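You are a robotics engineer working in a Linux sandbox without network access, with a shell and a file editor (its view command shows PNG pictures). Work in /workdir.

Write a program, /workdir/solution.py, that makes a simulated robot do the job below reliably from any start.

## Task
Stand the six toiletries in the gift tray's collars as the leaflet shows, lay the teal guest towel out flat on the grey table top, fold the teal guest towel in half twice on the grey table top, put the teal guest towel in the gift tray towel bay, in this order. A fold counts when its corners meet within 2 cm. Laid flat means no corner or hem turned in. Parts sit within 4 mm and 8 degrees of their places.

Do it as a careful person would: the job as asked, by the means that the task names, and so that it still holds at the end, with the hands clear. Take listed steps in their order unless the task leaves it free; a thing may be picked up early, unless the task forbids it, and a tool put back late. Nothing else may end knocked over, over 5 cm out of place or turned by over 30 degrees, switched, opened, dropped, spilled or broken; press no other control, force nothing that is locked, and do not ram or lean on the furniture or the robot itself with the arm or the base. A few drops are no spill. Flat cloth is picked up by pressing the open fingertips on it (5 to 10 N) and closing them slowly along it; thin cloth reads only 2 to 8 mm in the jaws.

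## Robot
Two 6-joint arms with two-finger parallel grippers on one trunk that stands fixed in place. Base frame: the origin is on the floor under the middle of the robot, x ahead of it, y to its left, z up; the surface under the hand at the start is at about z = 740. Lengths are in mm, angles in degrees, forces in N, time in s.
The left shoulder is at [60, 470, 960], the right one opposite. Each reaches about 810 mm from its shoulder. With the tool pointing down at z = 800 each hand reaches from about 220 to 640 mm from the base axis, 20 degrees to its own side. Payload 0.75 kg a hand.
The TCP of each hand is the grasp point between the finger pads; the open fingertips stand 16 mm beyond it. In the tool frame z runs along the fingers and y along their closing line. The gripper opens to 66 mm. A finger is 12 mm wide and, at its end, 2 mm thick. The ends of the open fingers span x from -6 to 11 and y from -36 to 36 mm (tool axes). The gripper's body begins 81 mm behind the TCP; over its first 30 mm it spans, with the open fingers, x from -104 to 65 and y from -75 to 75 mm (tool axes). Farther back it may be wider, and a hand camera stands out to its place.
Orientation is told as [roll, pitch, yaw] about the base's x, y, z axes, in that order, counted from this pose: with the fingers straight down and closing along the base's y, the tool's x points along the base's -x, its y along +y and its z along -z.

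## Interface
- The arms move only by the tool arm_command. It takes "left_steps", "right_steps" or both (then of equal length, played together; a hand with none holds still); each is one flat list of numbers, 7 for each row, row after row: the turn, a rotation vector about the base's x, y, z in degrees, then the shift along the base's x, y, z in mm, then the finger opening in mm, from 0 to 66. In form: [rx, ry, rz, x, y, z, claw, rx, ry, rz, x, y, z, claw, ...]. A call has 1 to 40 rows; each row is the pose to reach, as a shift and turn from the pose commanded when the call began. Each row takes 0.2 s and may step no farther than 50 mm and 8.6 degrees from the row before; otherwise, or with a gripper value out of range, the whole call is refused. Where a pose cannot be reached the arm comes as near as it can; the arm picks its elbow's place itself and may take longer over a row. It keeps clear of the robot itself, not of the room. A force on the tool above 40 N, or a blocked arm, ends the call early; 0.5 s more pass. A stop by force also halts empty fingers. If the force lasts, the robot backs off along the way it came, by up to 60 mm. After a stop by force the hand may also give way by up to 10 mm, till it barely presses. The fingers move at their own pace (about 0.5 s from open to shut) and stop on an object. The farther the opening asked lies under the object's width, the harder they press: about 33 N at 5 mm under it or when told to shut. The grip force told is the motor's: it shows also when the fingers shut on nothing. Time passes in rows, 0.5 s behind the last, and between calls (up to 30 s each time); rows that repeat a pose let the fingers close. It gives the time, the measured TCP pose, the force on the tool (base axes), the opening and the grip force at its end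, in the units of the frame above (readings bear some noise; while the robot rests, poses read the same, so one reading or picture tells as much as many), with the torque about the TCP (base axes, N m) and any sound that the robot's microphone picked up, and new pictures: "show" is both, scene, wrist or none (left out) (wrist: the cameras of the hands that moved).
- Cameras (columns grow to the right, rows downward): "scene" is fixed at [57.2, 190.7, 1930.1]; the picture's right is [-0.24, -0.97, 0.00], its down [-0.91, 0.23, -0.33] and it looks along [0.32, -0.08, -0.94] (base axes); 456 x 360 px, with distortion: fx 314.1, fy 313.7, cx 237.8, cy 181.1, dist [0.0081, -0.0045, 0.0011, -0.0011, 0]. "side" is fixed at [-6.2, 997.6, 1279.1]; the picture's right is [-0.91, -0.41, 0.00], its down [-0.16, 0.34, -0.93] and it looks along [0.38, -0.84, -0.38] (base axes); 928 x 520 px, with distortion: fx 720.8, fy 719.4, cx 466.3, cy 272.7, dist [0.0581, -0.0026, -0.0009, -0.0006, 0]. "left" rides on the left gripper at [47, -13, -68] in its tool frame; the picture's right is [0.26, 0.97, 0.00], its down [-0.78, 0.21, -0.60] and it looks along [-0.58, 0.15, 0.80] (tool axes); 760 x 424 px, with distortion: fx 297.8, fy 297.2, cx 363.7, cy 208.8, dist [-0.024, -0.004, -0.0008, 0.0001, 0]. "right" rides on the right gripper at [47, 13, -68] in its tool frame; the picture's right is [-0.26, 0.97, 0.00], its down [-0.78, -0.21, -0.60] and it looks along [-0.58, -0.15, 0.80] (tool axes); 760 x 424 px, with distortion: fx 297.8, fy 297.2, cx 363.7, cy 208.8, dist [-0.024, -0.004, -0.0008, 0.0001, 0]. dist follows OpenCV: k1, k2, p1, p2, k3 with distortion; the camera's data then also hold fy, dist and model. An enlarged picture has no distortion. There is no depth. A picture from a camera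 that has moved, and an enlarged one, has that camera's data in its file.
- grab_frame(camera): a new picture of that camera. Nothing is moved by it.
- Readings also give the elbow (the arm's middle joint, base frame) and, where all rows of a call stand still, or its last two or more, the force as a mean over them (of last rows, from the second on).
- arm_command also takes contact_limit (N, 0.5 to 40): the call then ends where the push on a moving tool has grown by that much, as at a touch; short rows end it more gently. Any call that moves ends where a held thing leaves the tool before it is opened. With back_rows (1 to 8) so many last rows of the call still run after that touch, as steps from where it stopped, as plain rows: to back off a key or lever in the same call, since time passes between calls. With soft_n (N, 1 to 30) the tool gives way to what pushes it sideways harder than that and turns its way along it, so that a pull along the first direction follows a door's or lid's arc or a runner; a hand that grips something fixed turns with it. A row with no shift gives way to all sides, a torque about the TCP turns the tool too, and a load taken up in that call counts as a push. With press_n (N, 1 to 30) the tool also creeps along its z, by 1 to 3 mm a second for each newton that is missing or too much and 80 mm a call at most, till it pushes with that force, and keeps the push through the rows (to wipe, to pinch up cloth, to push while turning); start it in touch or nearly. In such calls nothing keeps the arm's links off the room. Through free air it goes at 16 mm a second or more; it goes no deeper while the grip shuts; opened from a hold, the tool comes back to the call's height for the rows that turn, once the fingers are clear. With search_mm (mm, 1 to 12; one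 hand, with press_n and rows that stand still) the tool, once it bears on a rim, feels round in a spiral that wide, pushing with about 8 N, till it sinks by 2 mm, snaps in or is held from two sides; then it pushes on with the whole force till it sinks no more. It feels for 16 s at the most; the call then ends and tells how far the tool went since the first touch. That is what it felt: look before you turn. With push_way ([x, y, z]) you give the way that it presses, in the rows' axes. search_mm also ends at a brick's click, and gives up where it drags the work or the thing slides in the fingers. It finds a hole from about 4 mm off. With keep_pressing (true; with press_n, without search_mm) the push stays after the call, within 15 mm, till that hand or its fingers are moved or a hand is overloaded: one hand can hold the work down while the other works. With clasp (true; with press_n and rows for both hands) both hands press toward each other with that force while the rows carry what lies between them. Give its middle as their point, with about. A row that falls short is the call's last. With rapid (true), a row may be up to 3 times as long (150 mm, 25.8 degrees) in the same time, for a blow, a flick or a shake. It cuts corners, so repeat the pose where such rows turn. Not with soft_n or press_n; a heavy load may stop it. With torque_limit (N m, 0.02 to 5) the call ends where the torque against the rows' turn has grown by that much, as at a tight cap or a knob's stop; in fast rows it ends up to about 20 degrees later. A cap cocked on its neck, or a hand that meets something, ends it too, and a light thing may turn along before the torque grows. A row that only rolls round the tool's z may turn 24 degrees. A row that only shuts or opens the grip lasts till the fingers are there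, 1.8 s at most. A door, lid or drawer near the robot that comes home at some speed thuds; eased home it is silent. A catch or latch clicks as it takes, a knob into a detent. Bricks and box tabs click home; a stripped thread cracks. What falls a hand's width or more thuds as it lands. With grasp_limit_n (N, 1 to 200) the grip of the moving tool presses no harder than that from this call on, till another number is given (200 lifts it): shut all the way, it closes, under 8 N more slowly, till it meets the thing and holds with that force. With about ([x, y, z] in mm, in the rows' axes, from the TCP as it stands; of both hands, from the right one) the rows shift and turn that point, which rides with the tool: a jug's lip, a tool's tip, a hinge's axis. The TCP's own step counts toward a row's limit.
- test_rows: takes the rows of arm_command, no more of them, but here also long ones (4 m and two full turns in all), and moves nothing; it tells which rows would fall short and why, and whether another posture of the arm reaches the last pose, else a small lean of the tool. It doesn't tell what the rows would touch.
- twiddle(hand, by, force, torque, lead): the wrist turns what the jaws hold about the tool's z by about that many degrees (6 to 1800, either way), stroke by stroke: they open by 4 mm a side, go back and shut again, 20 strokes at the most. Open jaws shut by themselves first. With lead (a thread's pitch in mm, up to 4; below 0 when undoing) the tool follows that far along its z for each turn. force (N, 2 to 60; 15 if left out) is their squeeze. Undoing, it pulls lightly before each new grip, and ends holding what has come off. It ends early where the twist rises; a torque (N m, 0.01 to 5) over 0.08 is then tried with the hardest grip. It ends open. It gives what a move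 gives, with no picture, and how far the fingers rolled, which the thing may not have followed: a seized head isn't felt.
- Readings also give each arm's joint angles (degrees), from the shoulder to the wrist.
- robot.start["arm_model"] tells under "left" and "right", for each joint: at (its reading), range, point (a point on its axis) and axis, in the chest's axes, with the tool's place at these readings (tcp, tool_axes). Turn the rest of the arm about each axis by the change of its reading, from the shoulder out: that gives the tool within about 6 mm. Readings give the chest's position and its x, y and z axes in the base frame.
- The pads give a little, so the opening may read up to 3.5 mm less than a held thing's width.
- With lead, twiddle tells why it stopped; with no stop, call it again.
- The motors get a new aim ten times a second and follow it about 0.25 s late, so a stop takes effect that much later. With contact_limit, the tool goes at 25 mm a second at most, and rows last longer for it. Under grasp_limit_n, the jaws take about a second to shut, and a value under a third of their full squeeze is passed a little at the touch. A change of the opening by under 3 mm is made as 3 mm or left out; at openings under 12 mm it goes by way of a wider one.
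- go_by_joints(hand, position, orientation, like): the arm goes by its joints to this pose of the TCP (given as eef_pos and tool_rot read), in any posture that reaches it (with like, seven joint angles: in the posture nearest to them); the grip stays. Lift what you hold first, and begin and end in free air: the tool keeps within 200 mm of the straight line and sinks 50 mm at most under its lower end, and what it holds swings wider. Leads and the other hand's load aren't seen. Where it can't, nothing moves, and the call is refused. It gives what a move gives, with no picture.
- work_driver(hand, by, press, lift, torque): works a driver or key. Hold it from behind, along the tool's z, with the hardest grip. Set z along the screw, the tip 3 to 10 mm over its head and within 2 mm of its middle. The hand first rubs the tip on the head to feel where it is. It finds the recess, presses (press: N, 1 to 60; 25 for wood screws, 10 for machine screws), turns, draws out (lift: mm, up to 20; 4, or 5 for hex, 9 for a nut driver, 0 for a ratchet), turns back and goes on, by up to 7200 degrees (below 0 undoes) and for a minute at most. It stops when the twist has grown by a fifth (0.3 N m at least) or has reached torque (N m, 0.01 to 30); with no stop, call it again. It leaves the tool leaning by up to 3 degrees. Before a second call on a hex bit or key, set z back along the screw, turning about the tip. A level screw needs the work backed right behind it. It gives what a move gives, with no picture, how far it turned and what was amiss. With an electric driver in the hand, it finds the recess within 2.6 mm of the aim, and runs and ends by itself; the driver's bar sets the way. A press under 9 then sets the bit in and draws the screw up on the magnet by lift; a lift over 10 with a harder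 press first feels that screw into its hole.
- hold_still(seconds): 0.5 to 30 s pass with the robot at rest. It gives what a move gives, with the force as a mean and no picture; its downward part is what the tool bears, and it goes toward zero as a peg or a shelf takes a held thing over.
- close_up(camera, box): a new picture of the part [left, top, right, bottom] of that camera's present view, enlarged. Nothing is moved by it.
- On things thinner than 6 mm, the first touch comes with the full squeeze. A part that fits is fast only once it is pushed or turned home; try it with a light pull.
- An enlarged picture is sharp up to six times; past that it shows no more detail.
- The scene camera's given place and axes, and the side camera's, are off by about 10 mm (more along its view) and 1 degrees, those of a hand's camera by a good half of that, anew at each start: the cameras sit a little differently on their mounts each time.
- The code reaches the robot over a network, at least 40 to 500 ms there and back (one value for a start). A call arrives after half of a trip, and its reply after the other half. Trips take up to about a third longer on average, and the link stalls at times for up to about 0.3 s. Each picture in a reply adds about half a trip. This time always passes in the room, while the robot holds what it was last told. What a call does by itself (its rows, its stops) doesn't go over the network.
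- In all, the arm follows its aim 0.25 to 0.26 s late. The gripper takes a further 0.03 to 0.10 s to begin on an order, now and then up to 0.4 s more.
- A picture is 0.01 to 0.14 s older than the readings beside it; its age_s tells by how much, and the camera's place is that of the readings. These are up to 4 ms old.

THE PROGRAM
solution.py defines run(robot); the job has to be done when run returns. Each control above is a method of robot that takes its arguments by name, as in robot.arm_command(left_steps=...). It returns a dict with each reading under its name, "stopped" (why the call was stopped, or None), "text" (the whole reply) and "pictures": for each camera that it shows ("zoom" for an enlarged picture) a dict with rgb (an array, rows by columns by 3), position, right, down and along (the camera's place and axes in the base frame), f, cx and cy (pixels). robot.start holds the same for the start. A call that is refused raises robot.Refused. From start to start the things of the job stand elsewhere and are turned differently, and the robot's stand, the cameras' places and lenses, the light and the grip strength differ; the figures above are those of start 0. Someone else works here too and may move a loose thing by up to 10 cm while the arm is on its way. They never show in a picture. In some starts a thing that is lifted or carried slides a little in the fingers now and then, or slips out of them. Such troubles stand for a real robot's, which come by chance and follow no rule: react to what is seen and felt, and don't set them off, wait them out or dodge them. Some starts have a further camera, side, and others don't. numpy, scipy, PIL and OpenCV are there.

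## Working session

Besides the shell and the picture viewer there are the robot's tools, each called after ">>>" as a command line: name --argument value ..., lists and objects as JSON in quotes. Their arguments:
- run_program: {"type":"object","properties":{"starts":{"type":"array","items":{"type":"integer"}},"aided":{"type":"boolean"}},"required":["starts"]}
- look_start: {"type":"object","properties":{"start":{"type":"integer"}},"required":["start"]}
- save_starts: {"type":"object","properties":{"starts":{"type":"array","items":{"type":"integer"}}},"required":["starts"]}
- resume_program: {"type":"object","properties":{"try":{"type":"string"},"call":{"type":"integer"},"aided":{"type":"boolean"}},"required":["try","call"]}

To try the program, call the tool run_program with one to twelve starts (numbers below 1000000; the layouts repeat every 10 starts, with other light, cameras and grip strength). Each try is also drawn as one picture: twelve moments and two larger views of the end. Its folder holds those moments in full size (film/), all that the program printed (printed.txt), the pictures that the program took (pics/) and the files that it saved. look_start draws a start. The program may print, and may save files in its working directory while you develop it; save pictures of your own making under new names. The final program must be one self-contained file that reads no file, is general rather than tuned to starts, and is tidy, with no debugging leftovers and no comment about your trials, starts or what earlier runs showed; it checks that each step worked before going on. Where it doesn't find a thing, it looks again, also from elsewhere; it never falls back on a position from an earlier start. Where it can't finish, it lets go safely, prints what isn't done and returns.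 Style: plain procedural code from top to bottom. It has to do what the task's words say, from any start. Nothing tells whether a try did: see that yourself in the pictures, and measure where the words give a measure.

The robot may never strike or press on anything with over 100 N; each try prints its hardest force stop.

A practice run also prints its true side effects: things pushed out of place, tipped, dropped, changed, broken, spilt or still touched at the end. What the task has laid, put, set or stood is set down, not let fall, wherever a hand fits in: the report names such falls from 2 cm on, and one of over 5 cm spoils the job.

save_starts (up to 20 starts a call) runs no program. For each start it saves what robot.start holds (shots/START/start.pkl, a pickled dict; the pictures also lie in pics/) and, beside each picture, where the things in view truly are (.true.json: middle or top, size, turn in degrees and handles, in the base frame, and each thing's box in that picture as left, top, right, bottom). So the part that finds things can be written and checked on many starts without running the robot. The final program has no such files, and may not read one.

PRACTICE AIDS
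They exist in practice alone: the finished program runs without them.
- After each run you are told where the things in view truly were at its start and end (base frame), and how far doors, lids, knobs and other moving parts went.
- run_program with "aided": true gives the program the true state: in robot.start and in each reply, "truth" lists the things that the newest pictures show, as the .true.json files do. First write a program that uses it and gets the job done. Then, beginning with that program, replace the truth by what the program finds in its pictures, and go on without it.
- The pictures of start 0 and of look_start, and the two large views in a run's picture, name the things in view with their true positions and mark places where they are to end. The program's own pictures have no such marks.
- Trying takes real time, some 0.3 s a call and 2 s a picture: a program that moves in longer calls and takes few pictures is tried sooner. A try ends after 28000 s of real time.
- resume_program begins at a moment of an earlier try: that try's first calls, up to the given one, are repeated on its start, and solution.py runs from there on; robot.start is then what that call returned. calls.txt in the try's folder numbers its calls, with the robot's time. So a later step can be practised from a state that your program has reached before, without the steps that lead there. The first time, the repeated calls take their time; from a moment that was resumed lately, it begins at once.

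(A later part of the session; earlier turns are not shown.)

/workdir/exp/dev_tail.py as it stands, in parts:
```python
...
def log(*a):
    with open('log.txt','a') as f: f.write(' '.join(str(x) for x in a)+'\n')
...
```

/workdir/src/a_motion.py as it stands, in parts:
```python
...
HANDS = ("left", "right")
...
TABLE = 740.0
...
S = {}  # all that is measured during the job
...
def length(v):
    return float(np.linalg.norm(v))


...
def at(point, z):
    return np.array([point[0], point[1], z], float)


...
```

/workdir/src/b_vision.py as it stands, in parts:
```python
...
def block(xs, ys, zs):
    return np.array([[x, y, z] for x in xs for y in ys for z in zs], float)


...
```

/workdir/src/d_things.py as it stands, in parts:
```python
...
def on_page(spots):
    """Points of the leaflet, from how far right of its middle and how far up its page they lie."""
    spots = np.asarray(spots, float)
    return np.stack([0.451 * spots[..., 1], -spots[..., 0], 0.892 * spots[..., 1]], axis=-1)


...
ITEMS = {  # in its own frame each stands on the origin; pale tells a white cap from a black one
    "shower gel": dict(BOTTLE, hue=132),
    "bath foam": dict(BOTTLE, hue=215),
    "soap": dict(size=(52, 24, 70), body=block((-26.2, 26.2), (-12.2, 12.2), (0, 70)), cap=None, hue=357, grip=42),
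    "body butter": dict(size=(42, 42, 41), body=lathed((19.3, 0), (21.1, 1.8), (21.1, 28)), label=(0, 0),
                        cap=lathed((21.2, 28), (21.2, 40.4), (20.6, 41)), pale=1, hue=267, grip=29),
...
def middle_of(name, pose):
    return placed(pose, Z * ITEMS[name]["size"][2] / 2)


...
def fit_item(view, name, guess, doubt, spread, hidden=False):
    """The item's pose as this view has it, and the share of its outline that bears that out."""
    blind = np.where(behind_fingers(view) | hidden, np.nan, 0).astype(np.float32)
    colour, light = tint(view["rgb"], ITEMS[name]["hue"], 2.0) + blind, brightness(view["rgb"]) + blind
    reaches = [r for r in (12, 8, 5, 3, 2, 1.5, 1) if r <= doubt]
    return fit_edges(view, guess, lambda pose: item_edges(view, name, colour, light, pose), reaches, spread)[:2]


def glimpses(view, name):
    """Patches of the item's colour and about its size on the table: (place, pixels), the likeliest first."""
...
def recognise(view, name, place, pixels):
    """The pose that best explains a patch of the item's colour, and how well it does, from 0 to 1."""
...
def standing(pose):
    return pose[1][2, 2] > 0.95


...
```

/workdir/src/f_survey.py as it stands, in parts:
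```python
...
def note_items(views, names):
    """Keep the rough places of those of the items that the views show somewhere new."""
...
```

```bash
cd /workdir && cat src/d_things.py src/e_room.py src/f_survey.py
```

```text
# ---------------------------------------------------------------- the leaflet

DRAWINGS = np.array([[-151, 214], [-50, 208], [50, 208], [151, 210], [-155, 109], [-68, 108], [27, 108],
                     [-101, 40], [102, 42]])  # the middles of the trays drawn on the page


def on_page(spots):
    """Points of the leaflet, from how far right of its middle and how far up its page they lie."""
    spots = np.asarray(spots, float)
    return np.stack([0.451 * spots[..., 1], -spots[..., 0], 0.892 * spots[..., 1]], axis=-1)


def leaflet_points():
    page = on_page(block(np.linspace(-210, 210, 22), np.linspace(0, 297, 16), (0,)))
    prop = page[np.abs(page[:, 1]) > 200] * [-0.44, 1, 1] + 193 * X
    return placed(S["leaflet"], np.r_[page, prop]) if S["leaflet"] else np.empty((0, 3))


def search_leaflet(views):
    """The pose of the leaflet's foot, found by the pattern of its drawings; None if no view shows it."""
    spots = block(np.arange(-195, 196, 15), np.arange(10, 280, 15), (0,))[:, :2]
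    drawn = (np.linalg.norm((spots[:, None] - DRAWINGS) / [36, 26], axis=2) < 1).any(1)
    points, pattern = on_page(spots), np.where(drawn, 1 / drawn.sum(), -1.5 / (~drawn).sum())
    inks = [np.where(behind_fingers(view) | hull_mask(view, tray_points(8)), np.float32(0),
                     np.clip(tint(view["rgb"], WOOD + 5, 1.0) * 25 - 0.5, 0, 1)) for view in views]
    best, top = np.array([680.0, 0, 0]), 0.0
    for steps, counts, every in (((20, 20, 8), (12, 22, 5), 3), ((5, 5, 2), (5, 5, 4), 1)):
        trials = best + block(*(step * np.arange(-count, count + 1) for step, count in zip(steps, counts)))
        scores = np.zeros(len(trials))
        for yaw in np.unique(trials[:, 2]):
            these = trials[:, 2] == yaw
            world = (trials[these] * [1, 1, 0] + TABLE * Z)[:, None] + points[::every] @ turn(Z * yaw).T
            for view, ink in zip(views, inks):
                scores[these] += every * np.nan_to_num(sample(ink, project(view, world))) @ pattern[::every]
        best, top = trials[scores.argmax()], scores.max()
    return level_pose(best) if top > 0.2 else None


# ---------------------------------------------------------------- the toiletries

def lathed(*profile):
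    return np.concatenate([ring(radius, z, 36) for radius, z in profile])


BOTTLE = dict(size=(28, 28, 86), body=lathed((13.6, 0), (14.3, 1), (14.3, 63.7), (9.8, 69.5)), label=(18, 60),
              cap=lathed((9.8, 69.5), (9.8, 84), (7.8, 86)), pale=1, grip=44)
ITEMS = {  # in its own frame each stands on the origin; pale tells a white cap from a black one
    "shower gel": dict(BOTTLE, hue=132),
    "bath foam": dict(BOTTLE, hue=215),
    "soap": dict(size=(52, 24, 70), body=block((-26.2, 26.2), (-12.2, 12.2), (0, 70)), cap=None, hue=357, grip=42),
    "body butter": dict(size=(42, 42, 41), body=lathed((19.3, 0), (21.1, 1.8), (21.1, 28)), label=(0, 0),
                        cap=lathed((21.2, 28), (21.2, 40.4), (20.6, 41)), pale=1, hue=267, grip=29),
    "lip balm": dict(size=(18, 18, 66), body=lathed((7.7, 0), (9.3, 1.7), (9.3, 44.2)), label=(0, 0),
                     cap=lathed((9.1, 44.2), (9.1, 65), (8.1, 66)), pale=1, hue=43, grip=44),
    "bath oil": dict(size=(22, 22, 64), body=lathed((9.5, 0), (11.3, 1.8), (11.3, 45.7), (8.4, 50.8)), label=(10, 43),
                     cap=lathed((8.4, 50.8), (8.4, 63.5), (7.9, 64)), pale=-1, hue=16, grip=30)}


def item_points(name):
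    item = ITEMS[name]
    return item["body"] if item["cap"] is None else np.r_[item["body"], item["cap"]]


def middle_of(name, pose):
    return placed(pose, Z * ITEMS[name]["size"][2] / 2)


def inside(view, points, corners, margin):
    """Which points the picture shows more than margin mm inside the outline of the corners."""
    hull = cv2.convexHull(project(view, corners).astype(np.float32))
    depths = [cv2.pointPolygonTest(hull, (float(u), float(v)), True) for u, v in project(view, points)]
    return np.array(depths) > margin * scale_at(view, points)


def item_edges(view, name, colour, light, pose):
    """The edges of the coloured body, but for where a label may be, and those of the cap."""
    item = ITEMS[name]
    body = silhouette(view, pose, item["body"], 1.5)
    tinted = np.minimum(colour, 0.06) + 0.2 * colour
    if item["cap"] is None:
        return [(tinted, 0.018, *body)]
    cap = silhouette(view, pose, item["cap"], 1.5)
    bare = ~inside(view, placed(pose, body[0]), placed(pose, item["cap"]), -0.7)
    bare &= (body[0][:, 2] <= item["label"][0]) | (body[0][:, 2] >= item["label"][1])
    framed = inside(view, placed(pose, cap[0]), placed(pose, item["body"]), 0.8)
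    free = ~inside(view, placed(pose, cap[0]), placed(pose, item["body"]), -1.0)
    return [(tinted, 0.018, *(part[bare] for part in body)), (-colour, 0.03, *(part[framed] for part in cap)),
            (item["pale"] * light, 0.08, *(part[free] for part in cap))]


def fit_item(view, name, guess, doubt, spread, hidden=False):
    """The item's pose as this view has it, and the share of its outline that bears that out."""
    blind = np.where(behind_fingers(view) | hidden, np.nan, 0).astype(np.float32)
    colour, light = tint(view["rgb"], ITEMS[name]["hue"], 2.0) + blind, brightness(view["rgb"]) + blind
    reaches = [r for r in (12, 8, 5, 3, 2, 1.5, 1) if r <= doubt]
    return fit_edges(view, guess, lambda pose: item_edges(view, name, colour, light, pose), reaches, spread)[:2]


def glimpses(view, name):
    """Patches of the item's colour and about its size on the table: (place, pixels), the likeliest first."""
    item = ITEMS[name]
    colour = tint(view["rgb"], item["hue"], 2.5)
    if item["hue"] < 60:
        colour[grown(hull_mask(view, tray_points(4)), 2) & (colour < 0.22)] = 0
    if S["leaflet"]:
        colour[hull_mask(view, placed(S["leaflet"], on_page(block((-205, 205), (20, 290), (0,)))))] = 0
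    mask = (colour > 0.04) & ~behind_fingers(view) & (view["rgb"].max(-1) > 40)
    scale = scale_at(view, on_level(view, view["size"] / 2, TABLE))
    count, labels = cv2.connectedComponents(grown(mask, min(25, 7 * scale)).astype(np.uint8))
    found = []
    for label in range(1, count):
        pixels = np.argwhere(mask & (labels == label))[:, ::-1]
        if len(pixels) < 8:
            continue
        middle, radius = cv2.minEnclosingCircle(pixels.astype(np.float32))
        place = on_level(view, middle, TABLE + item["body"][:, 2].max() / 2)
        scale = scale_at(view, place)
        mass = np.minimum(colour[pixels[:, 1], pixels[:, 0]], 0.15).sum() / scale**2
        on_table = -230 < place[0] - S["tray"][0][0] < 520 and abs(place[1]) < 760
        if on_table and mass > 4 and 2 * radius / scale < 1.35 * length(item["size"]):
            away = min(length((place - S["arm"][hand]["shoulder"])[:2]) for hand in HANDS)
            found.append((mass * (0.1 if away > 700 else 1), at(place, TABLE), pixels))
    return [entry[1:] for entry in sorted(found, key=lambda entry: -entry[0])]


def resting_poses(name, place):
    """The ways in which the item can stand or lie with its middle over the place."""
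    size = np.array(ITEMS[name]["size"], float)
    faces = [np.eye(3), turn(Y * 90)] + [turn(X * 90)] * (name == "soap") + [turn(X * 180)] * (name == "body butter")
    for face in faces:
        spins = range(0, 180, 20) if name == "soap" else range(0, 360, 24) if abs(face[2, 2]) < 0.5 else (0,)
        for yaw in spins:
            axes = turn(Z * yaw) @ face
            yield at(place, TABLE + np.abs(face[2]) @ size / 2) - axes[:, 2] * size[2] / 2, axes


def recognise(view, name, place, pixels):
    """The pose that best explains a patch of the item's colour, and how well it does, from 0 to 1."""
    item = ITEMS[name]
    patch = np.zeros(view["size"][::-1], np.uint8)
    cv2.fillConvexPoly(patch, cv2.convexHull(pixels.astype(np.int32)), 1)
    open_view, middle = ~behind_fingers(view), np.argwhere(patch).mean(0)[::-1]
    trials = []
    for pose in resting_poses(name, place):
        height = placed(pose, item["body"].mean(0))[2]
        for _ in range(2):
            shape = hull_mask(view, placed(pose, item["body"])) & open_view
            if shape.any():
                moves = on_level(view, [middle, np.argwhere(shape).mean(0)[::-1]], height)
                pose = pose[0] + moves[0] - moves[1], pose[1]
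        shape = hull_mask(view, placed(pose, item["body"])) & open_view
        trials.append(((shape & (patch > 0)).sum() / (shape | (patch > 0)).sum() + 0.1 * standing(pose), pose))
    fits = [fit_item(view, name, pose, 8, [1, 1, 10, 8, 8, 2 if standing(pose) else 5])
            for _, pose in sorted(trials, key=lambda trial: -trial[0])[:5]]
    return max(fits, key=lambda fit: fit[1] + 0.1 * standing(fit[0]))


def standing(pose):
    return pose[1][2, 2] > 0.95


# ---------------------------------------------------------------- the towel, seen from above

TEAL = 172
MAP_LOW, MAP_HIGH = np.array([80.0, -700]), np.array([860.0, 640])


def towel_map(views, z, cell):
    """Which cells of the level z show the towel in all the views that see them."""
    layers = []
    for view in views:
        teal = tint(view["rgb"], TEAL, 2.0)
        blind = behind_fingers(view) if view["name"] in HANDS else (view["rgb"].max(-1) < 75) & (teal < 0.03)
        layers.append(from_above(view, np.where(blind, np.nan, teal), MAP_LOW, MAP_HIGH, z, cell))
    cloth = np.nan_to_num(np.fmin.reduce(layers)) > 0.035
    count, labels, stats, _ = cv2.connectedComponentsWithStats(cloth.astype(np.uint8))
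    return labels == 1 + stats[1:, cv2.CC_STAT_AREA].argmax() if count > 1 else cloth


# ---------------------------------------------------------------- keeping clear

PALM = np.array([[(-104, -75, -127), (65, 75, -97)], [(-145, -75, -240), (65, 75, -127)],
                 [(30, -35, -100), (65, 35, -68)]], float)
FINGER = np.array([[(-9, 0, -20), (10, 6, 0)], [(-14, 0, -50), (18, 14, -20)], [(-23, 0, -97), (30, 28, -50)]], float)
PALM_CORNERS = np.concatenate([block(*box.T) for box in PALM])


def hand_boxes(hand, width):
    """Boxes in the hand's frame that enclose the hand and what it holds."""
    finger = FINGER + Y * width / 2
    boxes = [PALM, finger, np.sort(finger * [1, -1, 1], axis=1)]
    if hand in S["held"]:
        name, grip = S["held"][hand]
        points = placed(grip, item_points(name))
        boxes.append([(points.min(0), points.max(0))])
    return np.concatenate(boxes)


def obstacles(but=None, heap=True):
    """Points on all that stands on the table."""
    points = [leaflet_points(), placed(S["tray"], frame_edges(0, TRAY_HALF, TRAY_HALF, TRAY_RIM, 1, 12)[0])]
    for name, pose in S["item"].items():
        if name != but and name not in [held for held, _ in S["held"].values()]:
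            skin = block(np.linspace(-26, 26, 6), (-12, 12), (70,)) if name == "soap" else item_points(name)[::4]
            points += [placed(pose, skin * [1, 1, share]) for share in (1, 0.75, 0.5, 0.2)]
    return np.concatenate(points + [S["heap"]] * heap)


def clearance(pose, boxes, points):
    """The least distance from the boxes at the pose to the points, and from the palm to the table."""
    local = (points - pose[0]) @ pose[1]
    local = local[np.abs(local).max(1) < 330]
    gaps = np.maximum(np.maximum(boxes[:, :1] - local, local - boxes[:, 1:]), 0)
    return min(np.sqrt(np.square(gaps).sum(-1).min(initial=1e4)), placed(pose, PALM_CORNERS)[:, 2].min() - TABLE)


def raised(pose, z):
    return at(pose[0], max(z, pose[0][2])), pose[1]


def facing(hand, point):
    """The yaw of the hand when its arm points straight at the point."""
    return bearing(point - S["arm"][hand]["shoulder"])


def route_margin(hand, start, route, boxes, points):
    """The least clearance along the straight lines through the poses; negative if the arm cannot follow."""
    least, q = 100.0, read_joints(hand, start)
    for pose in route:
        step = step_between(start, pose)
        count = int(max(length(step[3:]) / 15, length(step[:3]) / 6)) + 1
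        for i in range(1, count + 1):
            here = nudged(start, step * i / count)
            q, before = read_joints(hand, here), q
            if slack(hand, here) < -1 or np.abs(q - before).max() > 40:
                return -1.0
            least = min(least, clearance(here, boxes, points))
        start = pose
    return least


def route_to(hand, goal, but=None):
    """The simplest way to the goal that keeps well clear of everything, or else the clearest."""
    start, boxes, points = hand_pose(hand), hand_boxes(hand, S["arm"][hand]["claw"]), obstacles(but)
    wanted = min(30.0, *(0.9 * clearance(pose, boxes, points) for pose in (start, goal)))
    swung = true_pose(hand, (joints_now(hand) + read_joints(hand, goal)) / 2)
    shoulder = S["arm"][hand]["shoulder"]
    near = shoulder + 360 * heading(facing(hand, swung[0])), attitude(facing(hand, swung[0]))
    routes = [[goal], [swung, goal]]
    for z in (890, 940, 1060):
        ends = raised(start, z), raised(goal, z)
        routes += [[ends[0], *middle, ends[1], goal] for middle in ([], [raised(swung, z)], [(at(near[0], z), near[1])])]
    margins = []
    for route in routes:
        margins.append(route_margin(hand, start, route, boxes, points))
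        if margins[-1] >= wanted:
            break
    if max(margins) <= 0:
        raise GiveUp("the %s hand has no clear way" % hand)
    return routes[int(np.argmax(margins))]


def travel(hand, goal, but=None, **options):
    return go(hand, *route_to(hand, goal, but), **options)


def park(hand):
    """Take the hand out of the other's way and out of the pictures."""
    goal = at(S["arm"][hand]["shoulder"] + [235, 20 * SIDE[hand], 0], 1040), attitude(0)
    if length(hand_pose(hand)[0] - goal[0]) > 40:
        travel(hand, goal, pace=42)


def pose_to_see(hand, target, axes, distance):
    """The pose with these axes in which the hand's camera has the target just above the fingertips."""
    eye, lens_axes = S["camera"][hand]["given"]
    return target - axes @ (eye + distance * unit(lens_axes[:, 2] - 0.2 * lens_axes[:, 1])), axes


# ---------------------------------------------------------------- taking stock

def find_tray():
    """Find the tray roughly, with the scene camera or else with the right hand's."""
    for name in ("scene", "right"):
        view = look(name)
        guess = search_tray(view)
        if guess is not None:
            S["tray"] = guess
            return
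    for y in (-400, -100):
        go("right", (np.array([300.0, y, 1100]), attitude(facing("right", np.array([300.0, y, 0])))))
        guess = search_tray(look("right"))
        if guess is not None:
            S["tray"] = guess
            return
    raise GiveUp("the gift tray is nowhere to be seen")


def viewpoints(hand, count):
    """Poses of the hand that see the tray and differ in their joints as much as they can."""
    middle, poses = S["tray"][0], []
    for yaw, tilt, roll in block(np.arange(-120, 81, 20), np.arange(-25, 46, 14), (-30, -15, 0, 15, 30)):
        for distance in (300, 380) if hand == "right" else (460, 530, 600, 680, 760):
            pose = pose_to_see(hand, middle, attitude(yaw, tilt, roll), distance)
            corners = np.r_[placed(pose, PALM_CORNERS), [pose[0]]]
            low, high = corners.min(0), corners.max(0)
            behind_tray = high[0] > middle[0] + TRAY_HALF and low[2] < 1060
            free = (low > ([90, -640, 890] if hand == "right" else [90, -150, 920])).all() and not behind_tray
            if free and slack(hand, pose) > 8 and abs(read_joints(hand, pose)[5]) < 115:
                poses.append(pose)
    if len(poses) < count:
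        raise GiveUp("the %s hand cannot look at the tray" % hand)
    q = np.array([read_joints(hand, pose) for pose in poses]) * [1, 1, 1, 1, 1, 0.6]
    chosen = [int(np.linalg.norm(q - q.mean(0), axis=1).argmin())]
    while len(chosen) < count:
        chosen.append(int(np.linalg.norm(q[:, None] - q[chosen], axis=2).min(1).argmax()))
    return [poses[i] for i in chosen[:1] + sorted(chosen[1:], key=lambda i: q[i, 5])]


def agree_on_tray(views):
    """Calibrate from these views of the tray; tells whether enough of each hand's agree."""
    for doubt in (60, 5):
        guesses = [as_taken(view, S["tray"]) if doubt < 10 else S["tray"] for view in views]
        fits = [fit_tray(view, guess, doubt) for view, guess in zip(views, guesses)]
        sightings = [(view, pose, firmness) for view, (pose, share, firmness) in zip(views, fits) if share > 0.35]
        if not sightings:
            return False
        misfits = calibrate(sightings)
    agreeing = [view["name"] for (view, _, _), misfit in zip(sightings, misfits) if misfit < 6]
    return all(agreeing.count(hand) >= 6 for hand in HANDS)


def learn_the_rig():
    """Look at the tray from many poses and work out where the hands and the cameras really are."""
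    for _ in range(3):
        find_tray()
        views = []
        for hand in ("right", "left"):
            whole = []
            for number, pose in enumerate(viewpoints(hand, 8)):
                travel(hand, pose, pace=42)
                if number in (0, 4):
                    whole.append(look(hand))
                    learn_balance(whole[-1])
                if hand == "right" and number == 0:
                    sides = [chain(S["tray"], (np.zeros(3), turn(Z * yaw))) for yaw in (0, 90, 180, 270)]
                    S["tray"] = max(sides, key=lambda side: fit_tray(whole[0], side, 60)[1])
                if hand == "left" and number == 0:
                    views.append(look("scene", tray_points(90)))
                views.append(look(hand, tray_points(60)))
            S["camera"][hand]["fingers"] = find_fingers(hand, whole)[0]
            park(hand)
        if agree_on_tray(views):
            return
    raise GiveUp("the cameras do not agree on where the tray is")


def overview(hand, number=0):
    """A picture of the table from high over it; the numbers give different standpoints."""
    x, y, yaw, tilt = ((-110, 330, -25, -5), (-110, 150, -30, 0), (-60, 480, -5, -12), (-130, 220, 20, -5),
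                       (-40, 250, -60, -10))[number % 5]
    goal = np.array([S["tray"][0][0] + x, SIDE[hand] * y, 1070]), attitude(SIDE[hand] * yaw, tilt)
    travel(hand, goal, pace=42)
    return look(hand)


def note_heap(views):
    """Keep the crumpled towel as points to stay clear of."""
    cloth = towel_map(views, TABLE + 15, 10.0)
    cells = np.argwhere(cloth)
    heights = np.minimum(8 + 12 * cv2.distanceTransform(cloth.astype(np.uint8), cv2.DIST_L2, 3)[cloth], 65)
    if len(cells) > 50:
        S["heap"] = np.c_[MAP_LOW + 10.0 * cells, TABLE + heights]


def note_items(views, names):
    """Keep the rough places of those of the items that the views show somewhere new."""
    for name in names:
        seen = [found[0] for found in (glimpses(view, name) for view in views) if found]
        known = S["item"].get(name)
        if seen and (known is None or all(length((place - middle_of(name, known))[:2]) > 35 for place, _ in seen)):
            view, found = max(((view, glimpses(view, name)) for view in views if glimpses(view, name)),
                              key=lambda entry: len(entry[1][0][1]))
            S["item"][name] = recognise(view, name, *found[0])[0]


def take_stock():
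    """Find the leaflet, the towel and the toiletries."""
    views = [look("scene", block((150, 900), (-400, 600), (TABLE,))), overview("right", 1)]
    park("right")
    for number in range(1, 6):
        views.append(overview("left", number))
        if number > 1:
            S["leaflet"] = S["leaflet"] or search_leaflet(views)
            note_items(views[1:], [name for name in ITEMS if name not in S["item"]])
            if S["leaflet"] and len(S["item"]) == len(ITEMS):
                break
    note_items(views, [name for name in ITEMS if name not in S["item"]])
    note_heap(views)
```

```bash
cd /workdir && cat src/g_items.py; cat exp/dev_tail.py exp/e5.py dev.py mk.py t18.py
```

```text
# ---------------------------------------------------------------- handling the toiletries

def span(name, pose, axes):
    """The item's width between the fingers of a hand with these axes."""
    return float(np.ptp(item_points(name) @ pose[1].T @ axes[:, 1]))


def gape(name, pose, axes):
    return min(66.0, span(name, pose, axes) + 26)


def hover(name, pose, hand_at):
    """The pose from which the hand comes down on the item, and sees it."""
    point, axes = hand_at
    clear = max(placed(pose, item_points(name))[:, 2].max() + 20, TABLE + 85)
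    return point - unit(axes[:, 2] - Z) * (clear - point[2]) / -unit(axes[:, 2] - Z)[2] + 12 * axes[:, 0], axes


def reach_cost(hand, name, pose, hand_at, points):
    """How awkward it is for the open hand to be on the item like this; None if it cannot be."""
    spare = min(slack(hand, hand_at), slack(hand, hover(name, pose, hand_at)))
    if spare < 3:
        return None
    boxes = hand_boxes(None, gape(name, pose, hand_at[1]))
    room = min(clearance(here, boxes, points) for here in (hand_at, hover(name, pose, hand_at)))
    if room < 3:
        return None
    return (abs(read_joints(hand, hand_at)[5]) / 60 + max(0, 25 - room) / 5 + max(0, 15 - spare) / 6
            + max(0, 15 - clearance(hand_at, boxes, S["heap"])) / 5)


def grasps(hand, name, pose):
    """The poses in which the hand can take the item, as (cost, pose), the best first."""
    item, options = ITEMS[name], []
    if standing(pose):
        yaws = bearing(pose[1][:, 0]) + np.array([0, 180]) if name == "soap" else np.arange(0, 360, 15)
        pad = placed(pose, Z * (item["grip"] + 6))
        options = [(pad, attitude(yaw, tilt), cost) for yaw in yaws for tilt, cost in ((20, 0), (8, 1), (32, 1))]
    elif pose[1][2, 2] > -0.7:
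        pad, head = placed(pose, Z * 0.6 * item["size"][2]), bearing(pose[1][:, 2])
        pad[2] = max(pad[2], placed(pose, item_points(name))[:, 2].min() + 11)
        options = [(pad, attitude(head + 180, 45), 0), (pad, attitude(head, -20), 1)]
    else:
        pad = middle_of(name, pose) + 5 * Z
        options = [(pad, attitude(yaw, 45), 0) for yaw in range(0, 360, 15)]
    found, points = [], obstacles(name, heap=False)
    for pad, axes, extra in options:
        hand_at = pad + 6 * axes[:, 2], axes
        cost = reach_cost(hand, name, pose, hand_at, points)
        if cost is not None:
            found.append((cost + extra, hand_at))
    return sorted(found, key=lambda entry: entry[0])


def around(name, pose, margin):
    half = np.array(ITEMS[name]["size"]) / 2 + margin
    return placed(pose, block((-half[0], half[0]), (-half[1], half[1]), (-margin / 2, 2 * half[2] - margin)))


def hidden_by_items(view, but):
    """The pixels that items nearer to the camera than the one named may hide."""
    mask, eye = np.zeros(view["size"][::-1], bool), view["pose"][0]
    for name, pose in S["item"].items():
        in_front = but is None or length(pose[0] - eye) < length(S["item"][but][0] - eye)
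        if name != but and in_front and ((around(name, pose, 0) - eye) @ view["pose"][1][:, 2]).min() > 10:
            mask |= grown(hull_mask(view, placed(pose, item_points(name))), 2 * scale_at(view, pose[0]))
    return mask


def examine(hand, name):
    """Look closely at the item where it is thought to be, or else around; tells whether it was made out."""
    known = S["item"][name]
    view = look(hand, around(name, known, 22))
    pose, share = fit_item(view, name, known, 8, [0.5, 0.5, 10, 8, 8, 2] if standing(known) else [3, 3, 10, 8, 8, 4],
                           hidden_by_items(view, name))
    if share < 0.6:
        view = look(hand)
        fits = [recognise(view, name, *found) for found in glimpses(view, name)[:2]]
        pose, share = max(fits + [(pose, share)], key=lambda fit: fit[1])
        if share > 0.25:
            S["item"][name] = pose
        return False if share < 0.5 else True
    S["item"][name] = pose
    return True


def feel_grip(hand, view, doubt=5):
    """Measure in the view how the held item sits in the fingers; tells whether it was made out."""
    name, grip = S["held"][hand]
    here = hand_pose(hand)
    pose, share = fit_item(view, name, chain(here, grip), doubt, [2, 2, 2, 3, 3, 3])
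    if share > 0.5:
        S["held"][hand] = name, chain(inverse(here), pose)
        S["item"][name] = pose
    return share > 0.5


def still_holding(hand):
    """Whether the item is still between the fingers; if not, it is noted as lost."""
    name, grip = S["held"][hand]
    S["item"][name] = chain(hand_pose(hand), grip)
    if abs(opening(hand) + 1.5 - span(name, grip, np.eye(3))) < 6:
        return True
    del S["held"][hand]
    del S["item"][name]
    set_claws({hand: 66})
    return False


def pick(hand, name):
    """Take the item and lift it a little; tells whether the hand has it."""
    for _ in range(4):
        options = grasps(hand, name, S["item"][name])
        if not options:
            return False
        aimed_at, goal = S["item"][name], options[0][1]
        S["arm"][hand]["claw"] = gape(name, aimed_at, goal[1])
        travel(hand, hover(name, aimed_at, goal), pace=40)
        seen = examine(hand, name)
        change = step_between(aimed_at, S["item"][name])
        if seen and length(change[3:]) < 12 and length(change[:3]) < 10:
            break
    else:
        del S["item"][name]
        return False
    pose = S["item"][name]
    goal = min((option for _, option in grasps(hand, name, pose) or options),
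               key=lambda option: length(turn_of(option[1] @ goal[1].T)))
    settle({hand: hover(name, pose, goal)}, within=3)
    stopped = go(hand, goal, pace=14)
    settle({hand: goal}, within=2.5)
    pose, share = fit_item(look(hand, around(name, pose, 15)), name, pose, 5, [0.5, 0.5, 5, 4, 4, 2])
    off = (middle_of(name, pose) - middle_of(name, S["item"][name])) @ goal[1]
    if stopped or share < 0.4 or abs(off[0]) > 3.5 or abs(off[1]) > 6:
        go(hand, hover(name, pose, hand_pose(hand)), pace=20)
        return False
    set_claws({hand: 0}, rows=7)
    here = hand_pose(hand)
    if standing(pose):
        pose = pose[0], turn(Z * bearing(np.cross(here[1][:, 1], Z)))
    grip = chain(inverse(here), pose)
    S["held"][hand] = name, (grip[0] - Y * middle_of(name, grip)[1], grip[1])
    go(hand, shifted(hand, 35 * Z), pace=18)
    return still_holding(hand)


def let_go(hand):
    """Open the fingers and draw them off the item."""
    name, grip = S["held"].pop(hand)
    here = hand_pose(hand)
    pose = S["item"][name] = chain(here, grip)
    set_claws({hand: min(66, opening(hand) + 17)}, rows=4)
    go(hand, hover(name, pose, here), pace=20)


def carry(hand, item_goal):
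    """Take the held item to the pose; tells whether it is still held."""
    travel(hand, chain(item_goal, inverse(S["held"][hand][1])), pace=30)
    return still_holding(hand)


def free_spots(name):
    """Bare places on the table, those first that both hands reach well and that have room around them."""
    near = S["tray"][0][0] - TRAY_HALF
    spots = block(np.arange(near + 10, near + 330, 15), np.arange(-300, 450, 15), (TABLE,))
    taken = np.r_[obstacles(name), placed(S["tray"], block(*[np.arange(-120, 121, 40)] * 2, (0,)))]
    room = np.array([np.linalg.norm(taken[:, :2] - spot[:2], axis=1).min() for spot in spots])
    reach = np.max([np.linalg.norm((spots - S["arm"][hand]["shoulder"])[:, :2], axis=1) for hand in HANDS], axis=0)
    merit = np.minimum(room, 75) - 0.6 * np.maximum(reach - 570, 0) - 0.5 * np.maximum(near + 40 - spots[:, 0], 0)
    return [spots[i] for i in np.argsort(-merit) if room[i] > ITEMS[name]["size"][0] / 2 + 14]


def set_down(hand):
    """Stand the held item on the table, if it can be done where the right hand can take it."""
    name, grip = S["held"][hand]
    points, best = obstacles(name, heap=False), (np.inf, None)
    turned_over = chain(hand_pose(hand), grip)[1][2, 2] < -0.7
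    for rank, spot in enumerate(free_spots(name)[::2]):
        if best[0] < 3 + rank / 3:
            break
        onward = None
        for yaw in range(0, 360, 15):
            pose = spot, turn(Z * yaw)
            if turned_over:
                axes = attitude(yaw, -45) @ grip[1]
                pose = spot - Z * (item_points(name) @ axes.T)[:, 2].min(), axes
            cost = reach_cost(hand, name, pose, chain(pose, inverse(grip)), points)
            if cost is not None:
                if onward is None or name == "soap":
                    onward = min([entry[0] for entry in grasps("right", name, pose)] + [30])
                best = min(best, (cost + onward + rank / 3, pose), key=lambda entry: entry[0])
    if best[1] is None:
        raise GiveUp("there is no room to set the %s down" % name)
    point, axes = best[1]
    if not carry(hand, (point + 30 * Z, axes)):
        return
    feel_grip(hand, look(hand, around(name, S["item"][name], 18)), 8)
    settle({hand: chain((point + 14 * Z, axes), inverse(S["held"][hand][1]))}, within=3)
    go(hand, chain((point - 2 * Z, axes), inverse(S["held"][hand][1])), pace=5, rest=1)
    if still_holding(hand):
        let_go(hand)
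        S["item"][name] = at(S["item"][name][0], point[2]), axes


def collar_pose(name, height=0.0):
    """The pose of an item that stands in its collar, or that high over it."""
    return chain(S["tray"], (np.array([COLLAR_ROW, COLLARS[S["collar"][name]][0], TRAY_FLOOR + height]), turn(Z * 90)))


def follow_tray(view, doubt):
    """Take the tray's pose from the view; tells whether it was made out."""
    pose, share, _ = fit_tray(view, S["tray"], doubt, hidden_by_items(view, None))
    if share > 0.45:
        S["tray"] = pose
        S["item"].update({name: collar_pose(name) for name in S["packed"]})
    return share > 0.45


def regain_tray():
    """Find the tray again from high above."""
    for yaw in (30, -20, 70):
        travel("right", pose_to_see("right", S["tray"][0], attitude(yaw, -5), 440), pace=30)
        view, last = look("right"), S["tray"]
        guess = search_tray(view) or last
        S["tray"] = guess[0], turn(Z * wrap(bearing(guess[1][:, 0]) - bearing(last[1][:, 0]), 90)) @ last[1]
        if follow_tray(view, 30):
            return
        S["tray"] = last
    raise GiveUp("the gift tray is no longer to be seen")


def insert(hand):
    """Stand the held item in its collar."""
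    name = S["held"][hand][0]
    depth = COLLAR_RIM - TRAY_FLOOR
    for _ in range(3):
        if not carry(hand, collar_pose(name, depth + 25)):
            return
        if follow_tray(look(hand), 8):
            break
        regain_tray()
    for attempt in range(5):
        for _ in range(3):
            goal = chain(collar_pose(name, depth + 6), inverse(S["held"][hand][1]))
            settle({hand: goal}, within=1.5 + attempt % 2)
            if not still_holding(hand):
                return
            view = look(hand, placed(collar_pose(name), block((-45, 45), (-45, 45), (0, 90))))
            feel_grip(hand, view, 8)
            follow_tray(view, 3)
            goal = chain(collar_pose(name, depth + 6), inverse(S["held"][hand][1]))
            if length(step_between(hand_pose(hand), goal)) < 6:
                break
        settle({hand: goal}, within=1.0, tries=8)
        go(hand, chain(collar_pose(name, -1), inverse(S["held"][hand][1])), pace=5, rest=1)
        if not still_holding(hand):
            return
        if (S["item"][name][0] - collar_pose(name)[0])[2] < 5:
            let_go(hand)
            return
        go(hand, goal, pace=8)
    set_down(hand)


def in_collar(name):
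    """Whether the right hand's camera shows the item standing in its collar."""
    view = look("right", placed(collar_pose(name), block((-45, 45), (-45, 45), (0, 90))))
    follow_tray(view, 5)
    pose, share = fit_item(view, name, collar_pose(name), 5, [2, 2, 2, 3, 3, 4])
    off = step_between(collar_pose(name), pose)
    S["debug"] = off, share
    return share > 0.35 and length(off[:2]) < 7 and length(off[3:5]) < 4 and abs(off[5]) < 6


def search_item(name):
    """Look for a lost item from ever new standpoints."""
    for number in range(10):
        hand = HANDS[number % 2]
        park(HANDS[1 - number % 2])
        note_items([overview(hand, number // 2)], [name])
        if name in S["item"]:
            return
    raise GiveUp("the %s is nowhere to be seen" % name)


def pack(name):
    """Bring one toiletry into its collar, by way of the table's middle if the right hand cannot reach it."""
    for _ in range(12):
        if name not in S["item"]:
            search_item(name)
        pose = S["item"][name]
        costs = {hand: min([entry[0] for entry in grasps(hand, name, pose)] + [np.inf]) for hand in HANDS}
        hand = "right" if costs["right"] < min(costs["left"] + 5, np.inf) else "left"
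        if costs[hand] == np.inf:
            del S["item"][name]
            continue
        if hand == "left":
            park("right")
        else:
            view = overview("left")
            note_items([view], [other for other in ITEMS if other not in S["packed"] and other != name])
        if not pick(hand, name):
            continue
        if hand == "left" or not standing(S["item"][name]):
            set_down(hand)
            continue
        insert(hand)
        if name in S["item"] and length(S["item"][name][0] - collar_pose(name)[0]) < 15 and in_collar(name):
            S["packed"].append(name)
            S["item"][name] = collar_pose(name)
            return
    raise GiveUp("the %s could not be stood in its collar" % name)


# ======== development only
import pickle, time, traceback, sys
np.set_printoptions(suppress=True, linewidth=200, precision=1)
TRUE = {}
NAMES={'bath foam':'small bath foam bottle','soap':'rose soap carton','shower gel':'small shower gel bottle','bath oil':'bath oil vial','lip balm':'lip balm stick','body butter':'body butter jar','towel':'teal guest towel','tray':'gift tray','leaflet':'gift set leaflet'}
def log(*a):
    with open('log.txt','a') as f: f.write(' '.join(str(x) for x in a)+'\n')
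def true(name): return TRUE.get(NAMES.get(name,name))
class Proxy:
    def __init__(s,robot):
        s.r=robot; s.start=robot.start; s.Refused=robot.Refused; s.n=0; s.t0=time.time(); s.note(robot.start)
    def note(s,r):
        for t in r.get('truth') or []: TRUE[t['name']]=t
    def __getattr__(s,k):
        def call(**a):
            r=getattr(s.r,k)(**a); s.n+=1; s.note(r)
            f=sys._getframe(1); chain_=[]
            while f and len(chain_)<5 and f.f_code.co_name!='run': chain_.append(f.f_code.co_name); f=f.f_back
            who='<'.join(c for c in chain_ if c not in('command','go','<dictcomp>','<listcomp>'))
            if k=='arm_command':
                S['reply']=r
                log(f"#{s.n} t={r['time']:.0f} real={time.time()-s.t0:.0f} {who}",*[f"{h[0]} n={len(a[h+'_steps'])//7} {hand_pose(h)[0]} F={force(h)} o={opening(h)} g={r[h+'_grip_force']}" for h in HANDS if h+'_steps' in a],{x:y for x,y in a.items() if 'steps' not in x} or '',r['stopped'] or '',[l for l in r['text'].splitlines() if 'sound' in l.lower() or 'heard' in l.lower()] or '')
            else: log(f"#{s.n} {k} {a.get('camera','')} {who}")
            return r
        return call
KEEP=[]
def keep(tag,view,**more):
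    KEEP.append(dict({k:v for k,v in view.items() if k not in('rgb','raw')},tag=tag,u8=np.clip(view['raw'],0,255).astype(np.uint8),truth=dict(TRUE),n=S['robot'].n,**more))
def dump():
    pickle.dump((KEEP,{k:v for k,v in S.items() if k not in('robot','reply')}),open('keep.pkl','wb'))
def save_state(name):
    pickle.dump({k:v for k,v in S.items() if k not in('robot','reply')},open(name,'wb'))
def tpose(name):
    t=true(name); return np.r_[t['centre'],t['yaw'],t['tilt']] if t else None
def spy():
    G=globals(); fi,ft=fit_item,fit_tray
    def fit_item_(view,name,guess,doubt,spread,hidden=False):
        p,share=fi(view,name,guess,doubt,spread,hidden); who=sys._getframe(1).f_code.co_name
        if who not in('recognise','<listcomp>'):
            t=tpose(name)
            log(f'   fit {name} {who} share={share:.2f} step={step_between(guess,p)} mid={middle_of(name,p)} tilt={np.degrees(np.arccos(min(1,p[1][2,2]))):.1f} true={t}')
            keep(who,view,item=name,guess=guess,fit=p,share=share,held=dict(S['held']),tray=S['tray'],items=dict(S['item']),args=(doubt,spread))
        return p,share
    def fit_tray_(view,guess,doubt,hidden=False):
        r=ft(view,guess,doubt,hidden); who=sys._getframe(1).f_code.co_name
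        if who=='follow_tray': log(f'   tray share={r[1]:.2f} step={step_between(guess,r[0])} at={r[0][0]} {turn_of(r[0][1])}')
        return r
    G['fit_item'],G['fit_tray']=fit_item_,fit_tray_
def begin(robot):
    set_up_arms(robot); set_up_cameras(robot)
    S.update(leaflet=None,item={},heap=np.empty((0,3)),packed=[],collar={n:n for n in ITEMS})
    learn_balance(view_of('scene',robot.start['pictures']['scene']))
    learn_the_rig()
    log('tray',S['tray'][0],tpose('tray'))
    for h in HANDS: log(h,S['arm'][h]['offsets'],S['camera'][h]['error'])
    take_stock()
    log('leaflet',S['leaflet'] and (placed(S['leaflet'],96.5*X),bearing(S['leaflet'][1][:,0])-90),tpose('leaflet'))
    for n,p in S['item'].items(): log(n,middle_of(n,p),round(bearing(p[1][:,0])),standing(p),tpose(n))
def run(robot):
    robot=Proxy(robot); spy()
    try:
        begin(robot)
        for n in ITEMS:
            log('=====',n); pack(n); log('packed',n,S['debug'],tpose(n))
        park('right')
    except Exception: log(traceback.format_exc()); print('failed')
    log('END',robot.n); dump(); save_state('state.pkl')
import pickle,types,sys,glob,time
exec(''.join(open(f).read() for f in sorted(glob.glob('/workdir/src/[a-y]_*.py'))))
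np.set_printoptions(suppress=True,linewidth=200,precision=2)
def tr(r,name):
    for t in r.get('truth') or []:
        if t['name']==name: return t
def boot(start):
    rb=types.SimpleNamespace(start=start); set_up_arms(rb); set_up_cameras(rb); return rb
def draw(view,sets,k=1):
    im=np.clip(view['rgb'],0,255).astype(np.uint8)[...,::-1].copy()
    if k!=1: im=cv2.resize(im,None,fx=k,fy=k,interpolation=cv2.INTER_CUBIC)
    for P,c in sets:
        if len(P)==0: continue
        for u in (project(view,P)+.5)*k-.5:
            if np.abs(u).max()<5000: cv2.circle(im,(int(u[0]*16),int(u[1]*16)),12,c,-1,cv2.LINE_AA,4)
    return im
from mont import mont
NAMES={'bath foam':'small bath foam bottle','soap':'rose soap carton','shower gel':'small shower gel bottle','bath oil':'bath oil vial','lip balm':'lip balm stick','body butter':'body butter jar','towel':'teal guest towel','tray':'gift tray','leaflet':'gift set leaflet'}
def load(run):
    K,s=pickle.load(open(f'/workdir/runs/{run}/keep.pkl','rb')); S.clear(); S.update(s)
    for k in K:
        k['raw']=k['u8'].astype(np.float32); k['rgb']=k['raw']*S['camera'][k['name']]['balance'].astype(np.float32)
    return K
import sys,glob
src=''.join(open(f).read() for f in sorted(glob.glob('/workdir/src/[a-z]_*.py')))
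if len(sys.argv)>1: src+=open('/workdir/exp/dev_tail.py').read()+''.join(open(f).read() for f in sys.argv[1:] if f!='-')
compile(src,'solution.py','exec'); open('/workdir/solution.py','w').write(src); print(len(src.splitlines()),'lines')
exec(open('dev.py').read())
for st in (0,4,7,9):
    K,s=pickle.load(open(f'runs/007_start{st}/recal.pkl','rb')); S.update(s); S.update(item={},packed=[],collar={n:n for n in ITEMS},leaflet=None)
    V=[k for k in K if k['tag'] in('scene','over')]; t0=time.time()
    S['leaflet']=search_leaflet(V); note_items(V[1:],list(ITEMS)); note_heap(V); T=K[-1]['truth']
    print(st,time.time()-t0,placed(S['leaflet'],96.5*X),len(S['heap']),S['heap'].mean(0),T[NAMES['towel']]['centre'])
    for n in ITEMS:
        p=S['item'].get(n); t=T[NAMES[n]]; t0=time.time()
        print('  ',n,p and (middle_of(n,p)-t['centre'],standing(p),round(wrap(bearing(p[1][:,0])-t['yaw'],180)) if n=='soap' else '',[[round(g[0],1) for g in grasps(h,n,p)[:2]] for h in HANDS]),[[ (g[0]-t['centre'])[:2].round().tolist() for g in glimpses(v,n)] for v in V],round(time.time()-t0,1))
    print(free_spots('soap')[:3])
```

View /workdir/start0/pics/000_scene.png

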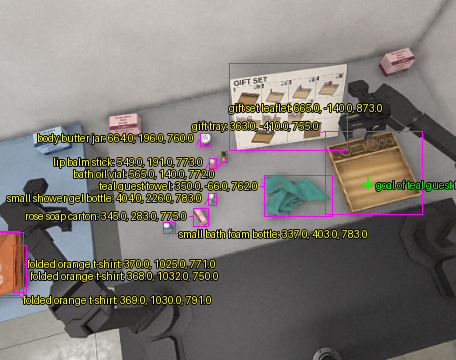

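View /workdir/start0/pics/000_right.png

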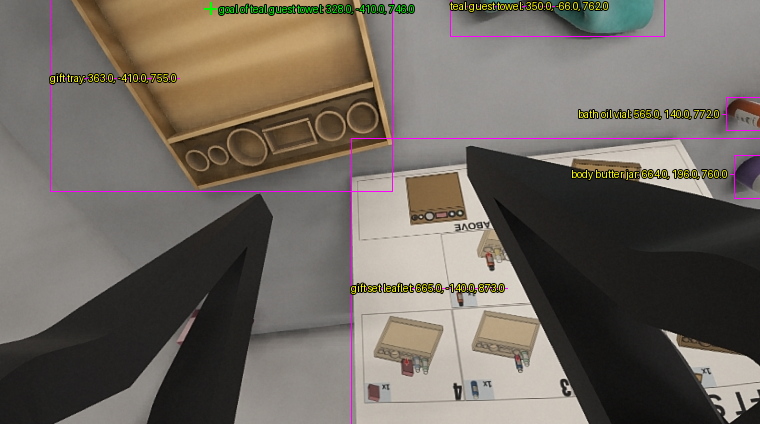

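```bash
cd /workdir && python3 - <<'E'
import re
p='src/d_things.py'; s=open(p).read()
s=s.replace("on_page(block((-205, 205), (20, 290), (0,)))","on_page(block((-220, 220), (-8, 305), (0,)))")
s=s.replace("""        on_table = -230 < place[0] - S["tray"][0][0] < 520 and abs(place[1]) < 760
        if on_table and mass > 4 and 2 * radius / scale < 1.35 * length(item["size"]):
            away = min(length((place - S["arm"][hand]["shoulder"])[:2]) for hand in HANDS)
            found.append((mass * (0.1 if away > 700 else 1), at(place, TABLE), pixels))
""","""        away = min(length((place - S["arm"][hand]["shoulder"])[:2]) for hand in HANDS)
        ruled_out = any(other == name and length((place - spot)[:2]) < 25 for other, spot in S["ruled out"])
        if place[0] > 100 and away < 770 and mass > 4 and 2 * radius / scale < 1.35 * length(item["size"]):
            found.append((mass * (0.1 if away > 700 or ruled_out else 1), at(place, TABLE), pixels))
""")
s=s.replace("""    fits = [fit_item(view, name, pose, 8, [1, 1, 10, 8, 8, 2 if standing(pose) else 5])""","""    fits = [fit_item(view, name, pose, 8, [0.5, 0.5, 10, 8, 8, 0.5] if standing(pose) else [1, 1, 10, 8, 8, 3])""")
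open(p,'w').write(s)
p='src/f_survey.py'; s=open(p).read()
a=s.index("def note_items"); b=s.index("def take_stock")
s=s[:a]+'''def note_items(views, names):
    """Keep the rough places of those of the items that the views show somewhere new."""
    for name in names:
        seen = [(view, *found) for view in views for found in glimpses(view, name)[:2]]
        known, best = S["item"].get(name), 0.15
        if known is not None and any(length((place - middle_of(name, known))[:2]) < 35 for _, place, _ in seen):
            continue
        for view, place, pixels in seen:
            pose, share = recognise(view, name, place, pixels)
            witnesses = sum(length(place - other) < 35 for _, other, _ in seen) - 1
            ruled_out = sum(other == name and length((place - spot)[:2]) < 25 for other, spot in S["ruled out"])
            merit = (share + 0.3 * witnesses + 0.1 * standing(pose) + 0.05 * np.log(len(pixels) / 8)) / (1 + ruled_out)
            if merit > best:
                S["item"][name], best = pose, merit


'''+s[b:]
open(p,'w').write(s)
p='src/g_items.py'; s=open(p).read()
s=s.replace("""    else:
        del S["item"][name]
        return False
    pose = S["item"][name]
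    goal = min(""","""    else:
        S["ruled out"].append((name, middle_of(name, S["item"].pop(name))))
        return False
    pose = S["item"][name]
    goal = min(""")
s=s.replace("""            del S["item"][name]
            continue
        if hand == "left":""","""            S["ruled out"].append((name, middle_of(name, S["item"].pop(name))))
            continue
        if hand == "left":""")
open(p,'w').write(s)
p='exp/dev_tail.py'; s=open(p).read()
s=s.replace("collar={n:n for n in ITEMS})","collar={n:n for n in ITEMS}); S['ruled out']=[]")
open(p,'w').write(s)
p='t18.py'; s=open(p).read()
s=s.replace("leaflet=None)","leaflet=None); S['ruled out']=[]")
open(p,'w').write(s)
E
python3 t18.py
```

```text
0 3.7409403324127197 [ 670.97 -145.09  740.  ] 243 [350.58 -71.73 776.48] [350.0, -66.0, 762.0]
   shower gel (array([-3.26, -3.08, -0.  ]), np.True_, '', [[np.float64(1.2), np.float64(1.2)], []]) [[[-4.0, -1.0]], [[-12.0, -19.0]], [[-1.0, -3.0]], []] 0.2
   bath foam (array([ 0.96, -0.91, -0.13]), np.True_, '', [[np.float64(1.8), np.float64(1.9)], []]) [[[-2.0, 1.0]], [[-7.0, -1.0], [37.0, 164.0]], [[-1.0, 0.0]], [[1.0, -0.0]]] 0.4
   soap (array([ 0.26, -2.78, -0.07]), np.True_, 0, [[np.float64(1.7), np.float64(3.1)], []]) [[[-1.0, 0.0]], [[-5.0, -2.0]], [[0.0, -2.0]], [[16.0, 12.0]]] 0.1
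   body butter (array([-0.74, -4.3 ,  0.88]), np.True_, '', [[np.float64(3.2), np.float64(3.5)], []]) [[[-17.0, -1.0]], [[-9.0, -22.0]], [[-8.0, -4.0]], [[-10.0, -2.0]]] 0.1
   lip balm (array([-0.79, -4.9 ,  0.21]), np.True_, '', [[np.float64(0.3), np.float64(0.7)], []]) [[[-8.0, -2.0]], [], [[-5.0, -5.0]], []] 0.2
   bath oil (array([-1.26, -4.47,  0.06]), np.True_, '', [[np.float64(3.5), np.float64(4.4)], []]) [[[-6.0, -1.0]], [], [[-4.0, -5.0]], []] 0.2
[array([240.93,  75.  , 740.  ]), array([255.93,  90.  , 740.  ]), array([225.93,  75.  , 740.  ])]
4 5.061035871505737 [ 646.5 -205.   740. ] 235 [448.   -66.47 776.08] [437.0, -62.0, 763.0]
   shower gel (array([ 3.23, -1.75, -0.13]), np.True_, '', [[np.float64(1.0), np.float64(1.3)], [np.float64(0.4), np.float64(0.8)]]) [[[10.0, 3.0]], [[11.0, 27.0], [8.0, -32.0]], [[8.0, -1.0]], [[-0.0, -2.0]]] 0.2
   bath foam (array([ 6.98, -0.84, -0.17]), np.True_, '', [[np.float64(1.5), np.float64(1.6)], []]) [[[16.0, 5.0]], [[7.0, -5.0]], [[6.0, -0.0]], []] 0.5
   soap (array([ 7.9 , -1.04, -0.3 ]), np.True_, 4, [[np.float64(0.9), np.float64(1.4)], []]) [[[12.0, -1.0]], [], [[6.0, -2.0]], [[5.0, -5.0]]] 0.1
   body butter (array([ 9.99, -6.85,  0.56]), np.True_, '', [[np.float64(1.1), np.float64(1.2)], []]) [[], [[-7.0, -18.0]], [[-4.0, -2.0]], [[-6.0, 4.0]]] 0.1
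   lip balm (array([ 2.6 , -1.55,  0.01]), np.True_, '', [[np.float64(1.3), np.float64(1.7)], []]) [[[4.0, -1.0]], [[6.0, -10.0]], [[2.0, 1.0]], [[-2.0, 2.0]]] 0.1
   bath oil (array([ 4.54, -0.61, -0.05]), np.True_, '', [[np.float64(2.2), np.float64(2.3)], []]) [[[8.0, 0.0]], [], [[7.0, -1.0]], []] 0.2
[array([267.42,  15.  , 740.  ]), array([267.42,  30.  , 740.  ]), array([267.42,  45.  , 740.  ])]
7 3.1090846061706543 [754.39 -24.94 740.  ] 219 [497.21  14.93 776.7 ] [491.0, 12.0, 763.0]
   shower gel (array([ 0.2 , -2.1 , -0.18]), np.True_, '', [[np.float64(0.1), np.float64(0.3)], []]) [[[1.0, 22.0]], [], [], [[-4.0, -3.0]]] 0.1
   bath foam (array([1.28, 0.02, 0.01]), np.True_, '', [[np.float64(1.0), np.float64(1.3)], [np.float64(0.0), np.float64(0.3)]]) [[[37.0, 913.0], [-11.0, 15.0]], [[-11.0, -22.0]], [[-14.0, 15.0], [15.0, -7.0]], [[428.0, 668.0]]] 0.3
   soap (array([ 1.89,  0.56, -0.04]), np.True_, 2, [[np.float64(1.6), np.float64(1.9)], []]) [[[4.0, 2.0], [437.0, 204.0]], [], [[1.0, 3.0]], [[-0.0, 6.0], [-57.0, 697.0]]] 0.1
   body butter (array([-2.13, -0.39,  0.63]), np.True_, '', [[np.float64(2.2), np.float64(2.3)], []]) [[[9.0, -4.0]], [], [[-13.0, -1.0]], [[-10.0, 3.0]]] 0.1
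   lip balm (array([-0.6 ,  0.26,  0.21]), np.True_, '', [[np.float64(1.4), np.float64(1.6)], [np.float64(6.1), np.float64(8.1)]]) [[[2.0, 6.0]], [], [[-4.0, 3.0]], []] 0.1
   bath oil (array([-0.12, -1.39, -0.05]), np.True_, '', [[np.float64(0.2), np.float64(0.4)], []]) [[[2.0, 7.0]], [[-3.0, -2.0]], [[15.0, -5.0], [-25.0, 8.0]], []] 0.1
[array([312.93, -30.  , 740.  ]), array([327.93, -30.  , 740.  ]), array([312.93, -45.  , 740.  ])]
9 2.6389358043670654 [ 816.26 -153.27  740.  ] 238 [ 521.51 -171.05  777.15] [510.0, -163.0, 763.0]
   shower gel (array([ 4.53, -2.1 , -0.16]), np.True_, '', [[np.float64(1.1), np.float64(1.3)], []]) [[[6.0, -6.0]], [[5.0, 3.0]], [[4.0, -1.0]], []] 0.1
   bath foam (array([ 4.58, -2.38, -0.02]), np.True_, '', [[np.float64(1.1), np.float64(1.1)], []]) [[[6.0, -5.0]], [], [[2.0, -2.0]], []] 0.4
   soap (array([ 3.49, -4.01, -0.47]), np.True_, 0, [[np.float64(2.7), np.float64(3.5)], []]) [[[4.0, -2.0]], [], [[3.0, -6.0]], [[-153.0, 731.0]]] 0.1
   body butter (array([ 2.11, -3.  ,  0.45]), np.True_, '', [[np.float64(0.7), np.float64(1.8)], [np.float64(4.8), np.float64(4.9)]]) [[], [], [[-5.0, 3.0]], []] 0.2
   lip balm (array([ 5.78, -0.59,  0.01]), np.True_, '', [[np.float64(0.5), np.float64(0.6)], [np.float64(0.2), np.float64(0.2)]]) [[[8.0, -7.0], [335.0, -241.0]], [[-3.0, -10.0]], [], []] 0.2
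   bath oil (array([ 1.77, -3.04, -0.08]), np.True_, '', [[np.float64(1.0), np.float64(1.2)], [np.float64(5.9), np.float64(6.5)]]) [[[6.0, -6.0]], [], [[0.0, -2.0]], []] 0.1
[array([315.01,  30.  , 740.  ]), array([315.01,  15.  , 740.  ]), array([315.01,  45.  , 740.  ])]
```

```bash
cd /workdir && python3 mk.py exp/e5.py
```

```text
1417 lines
```

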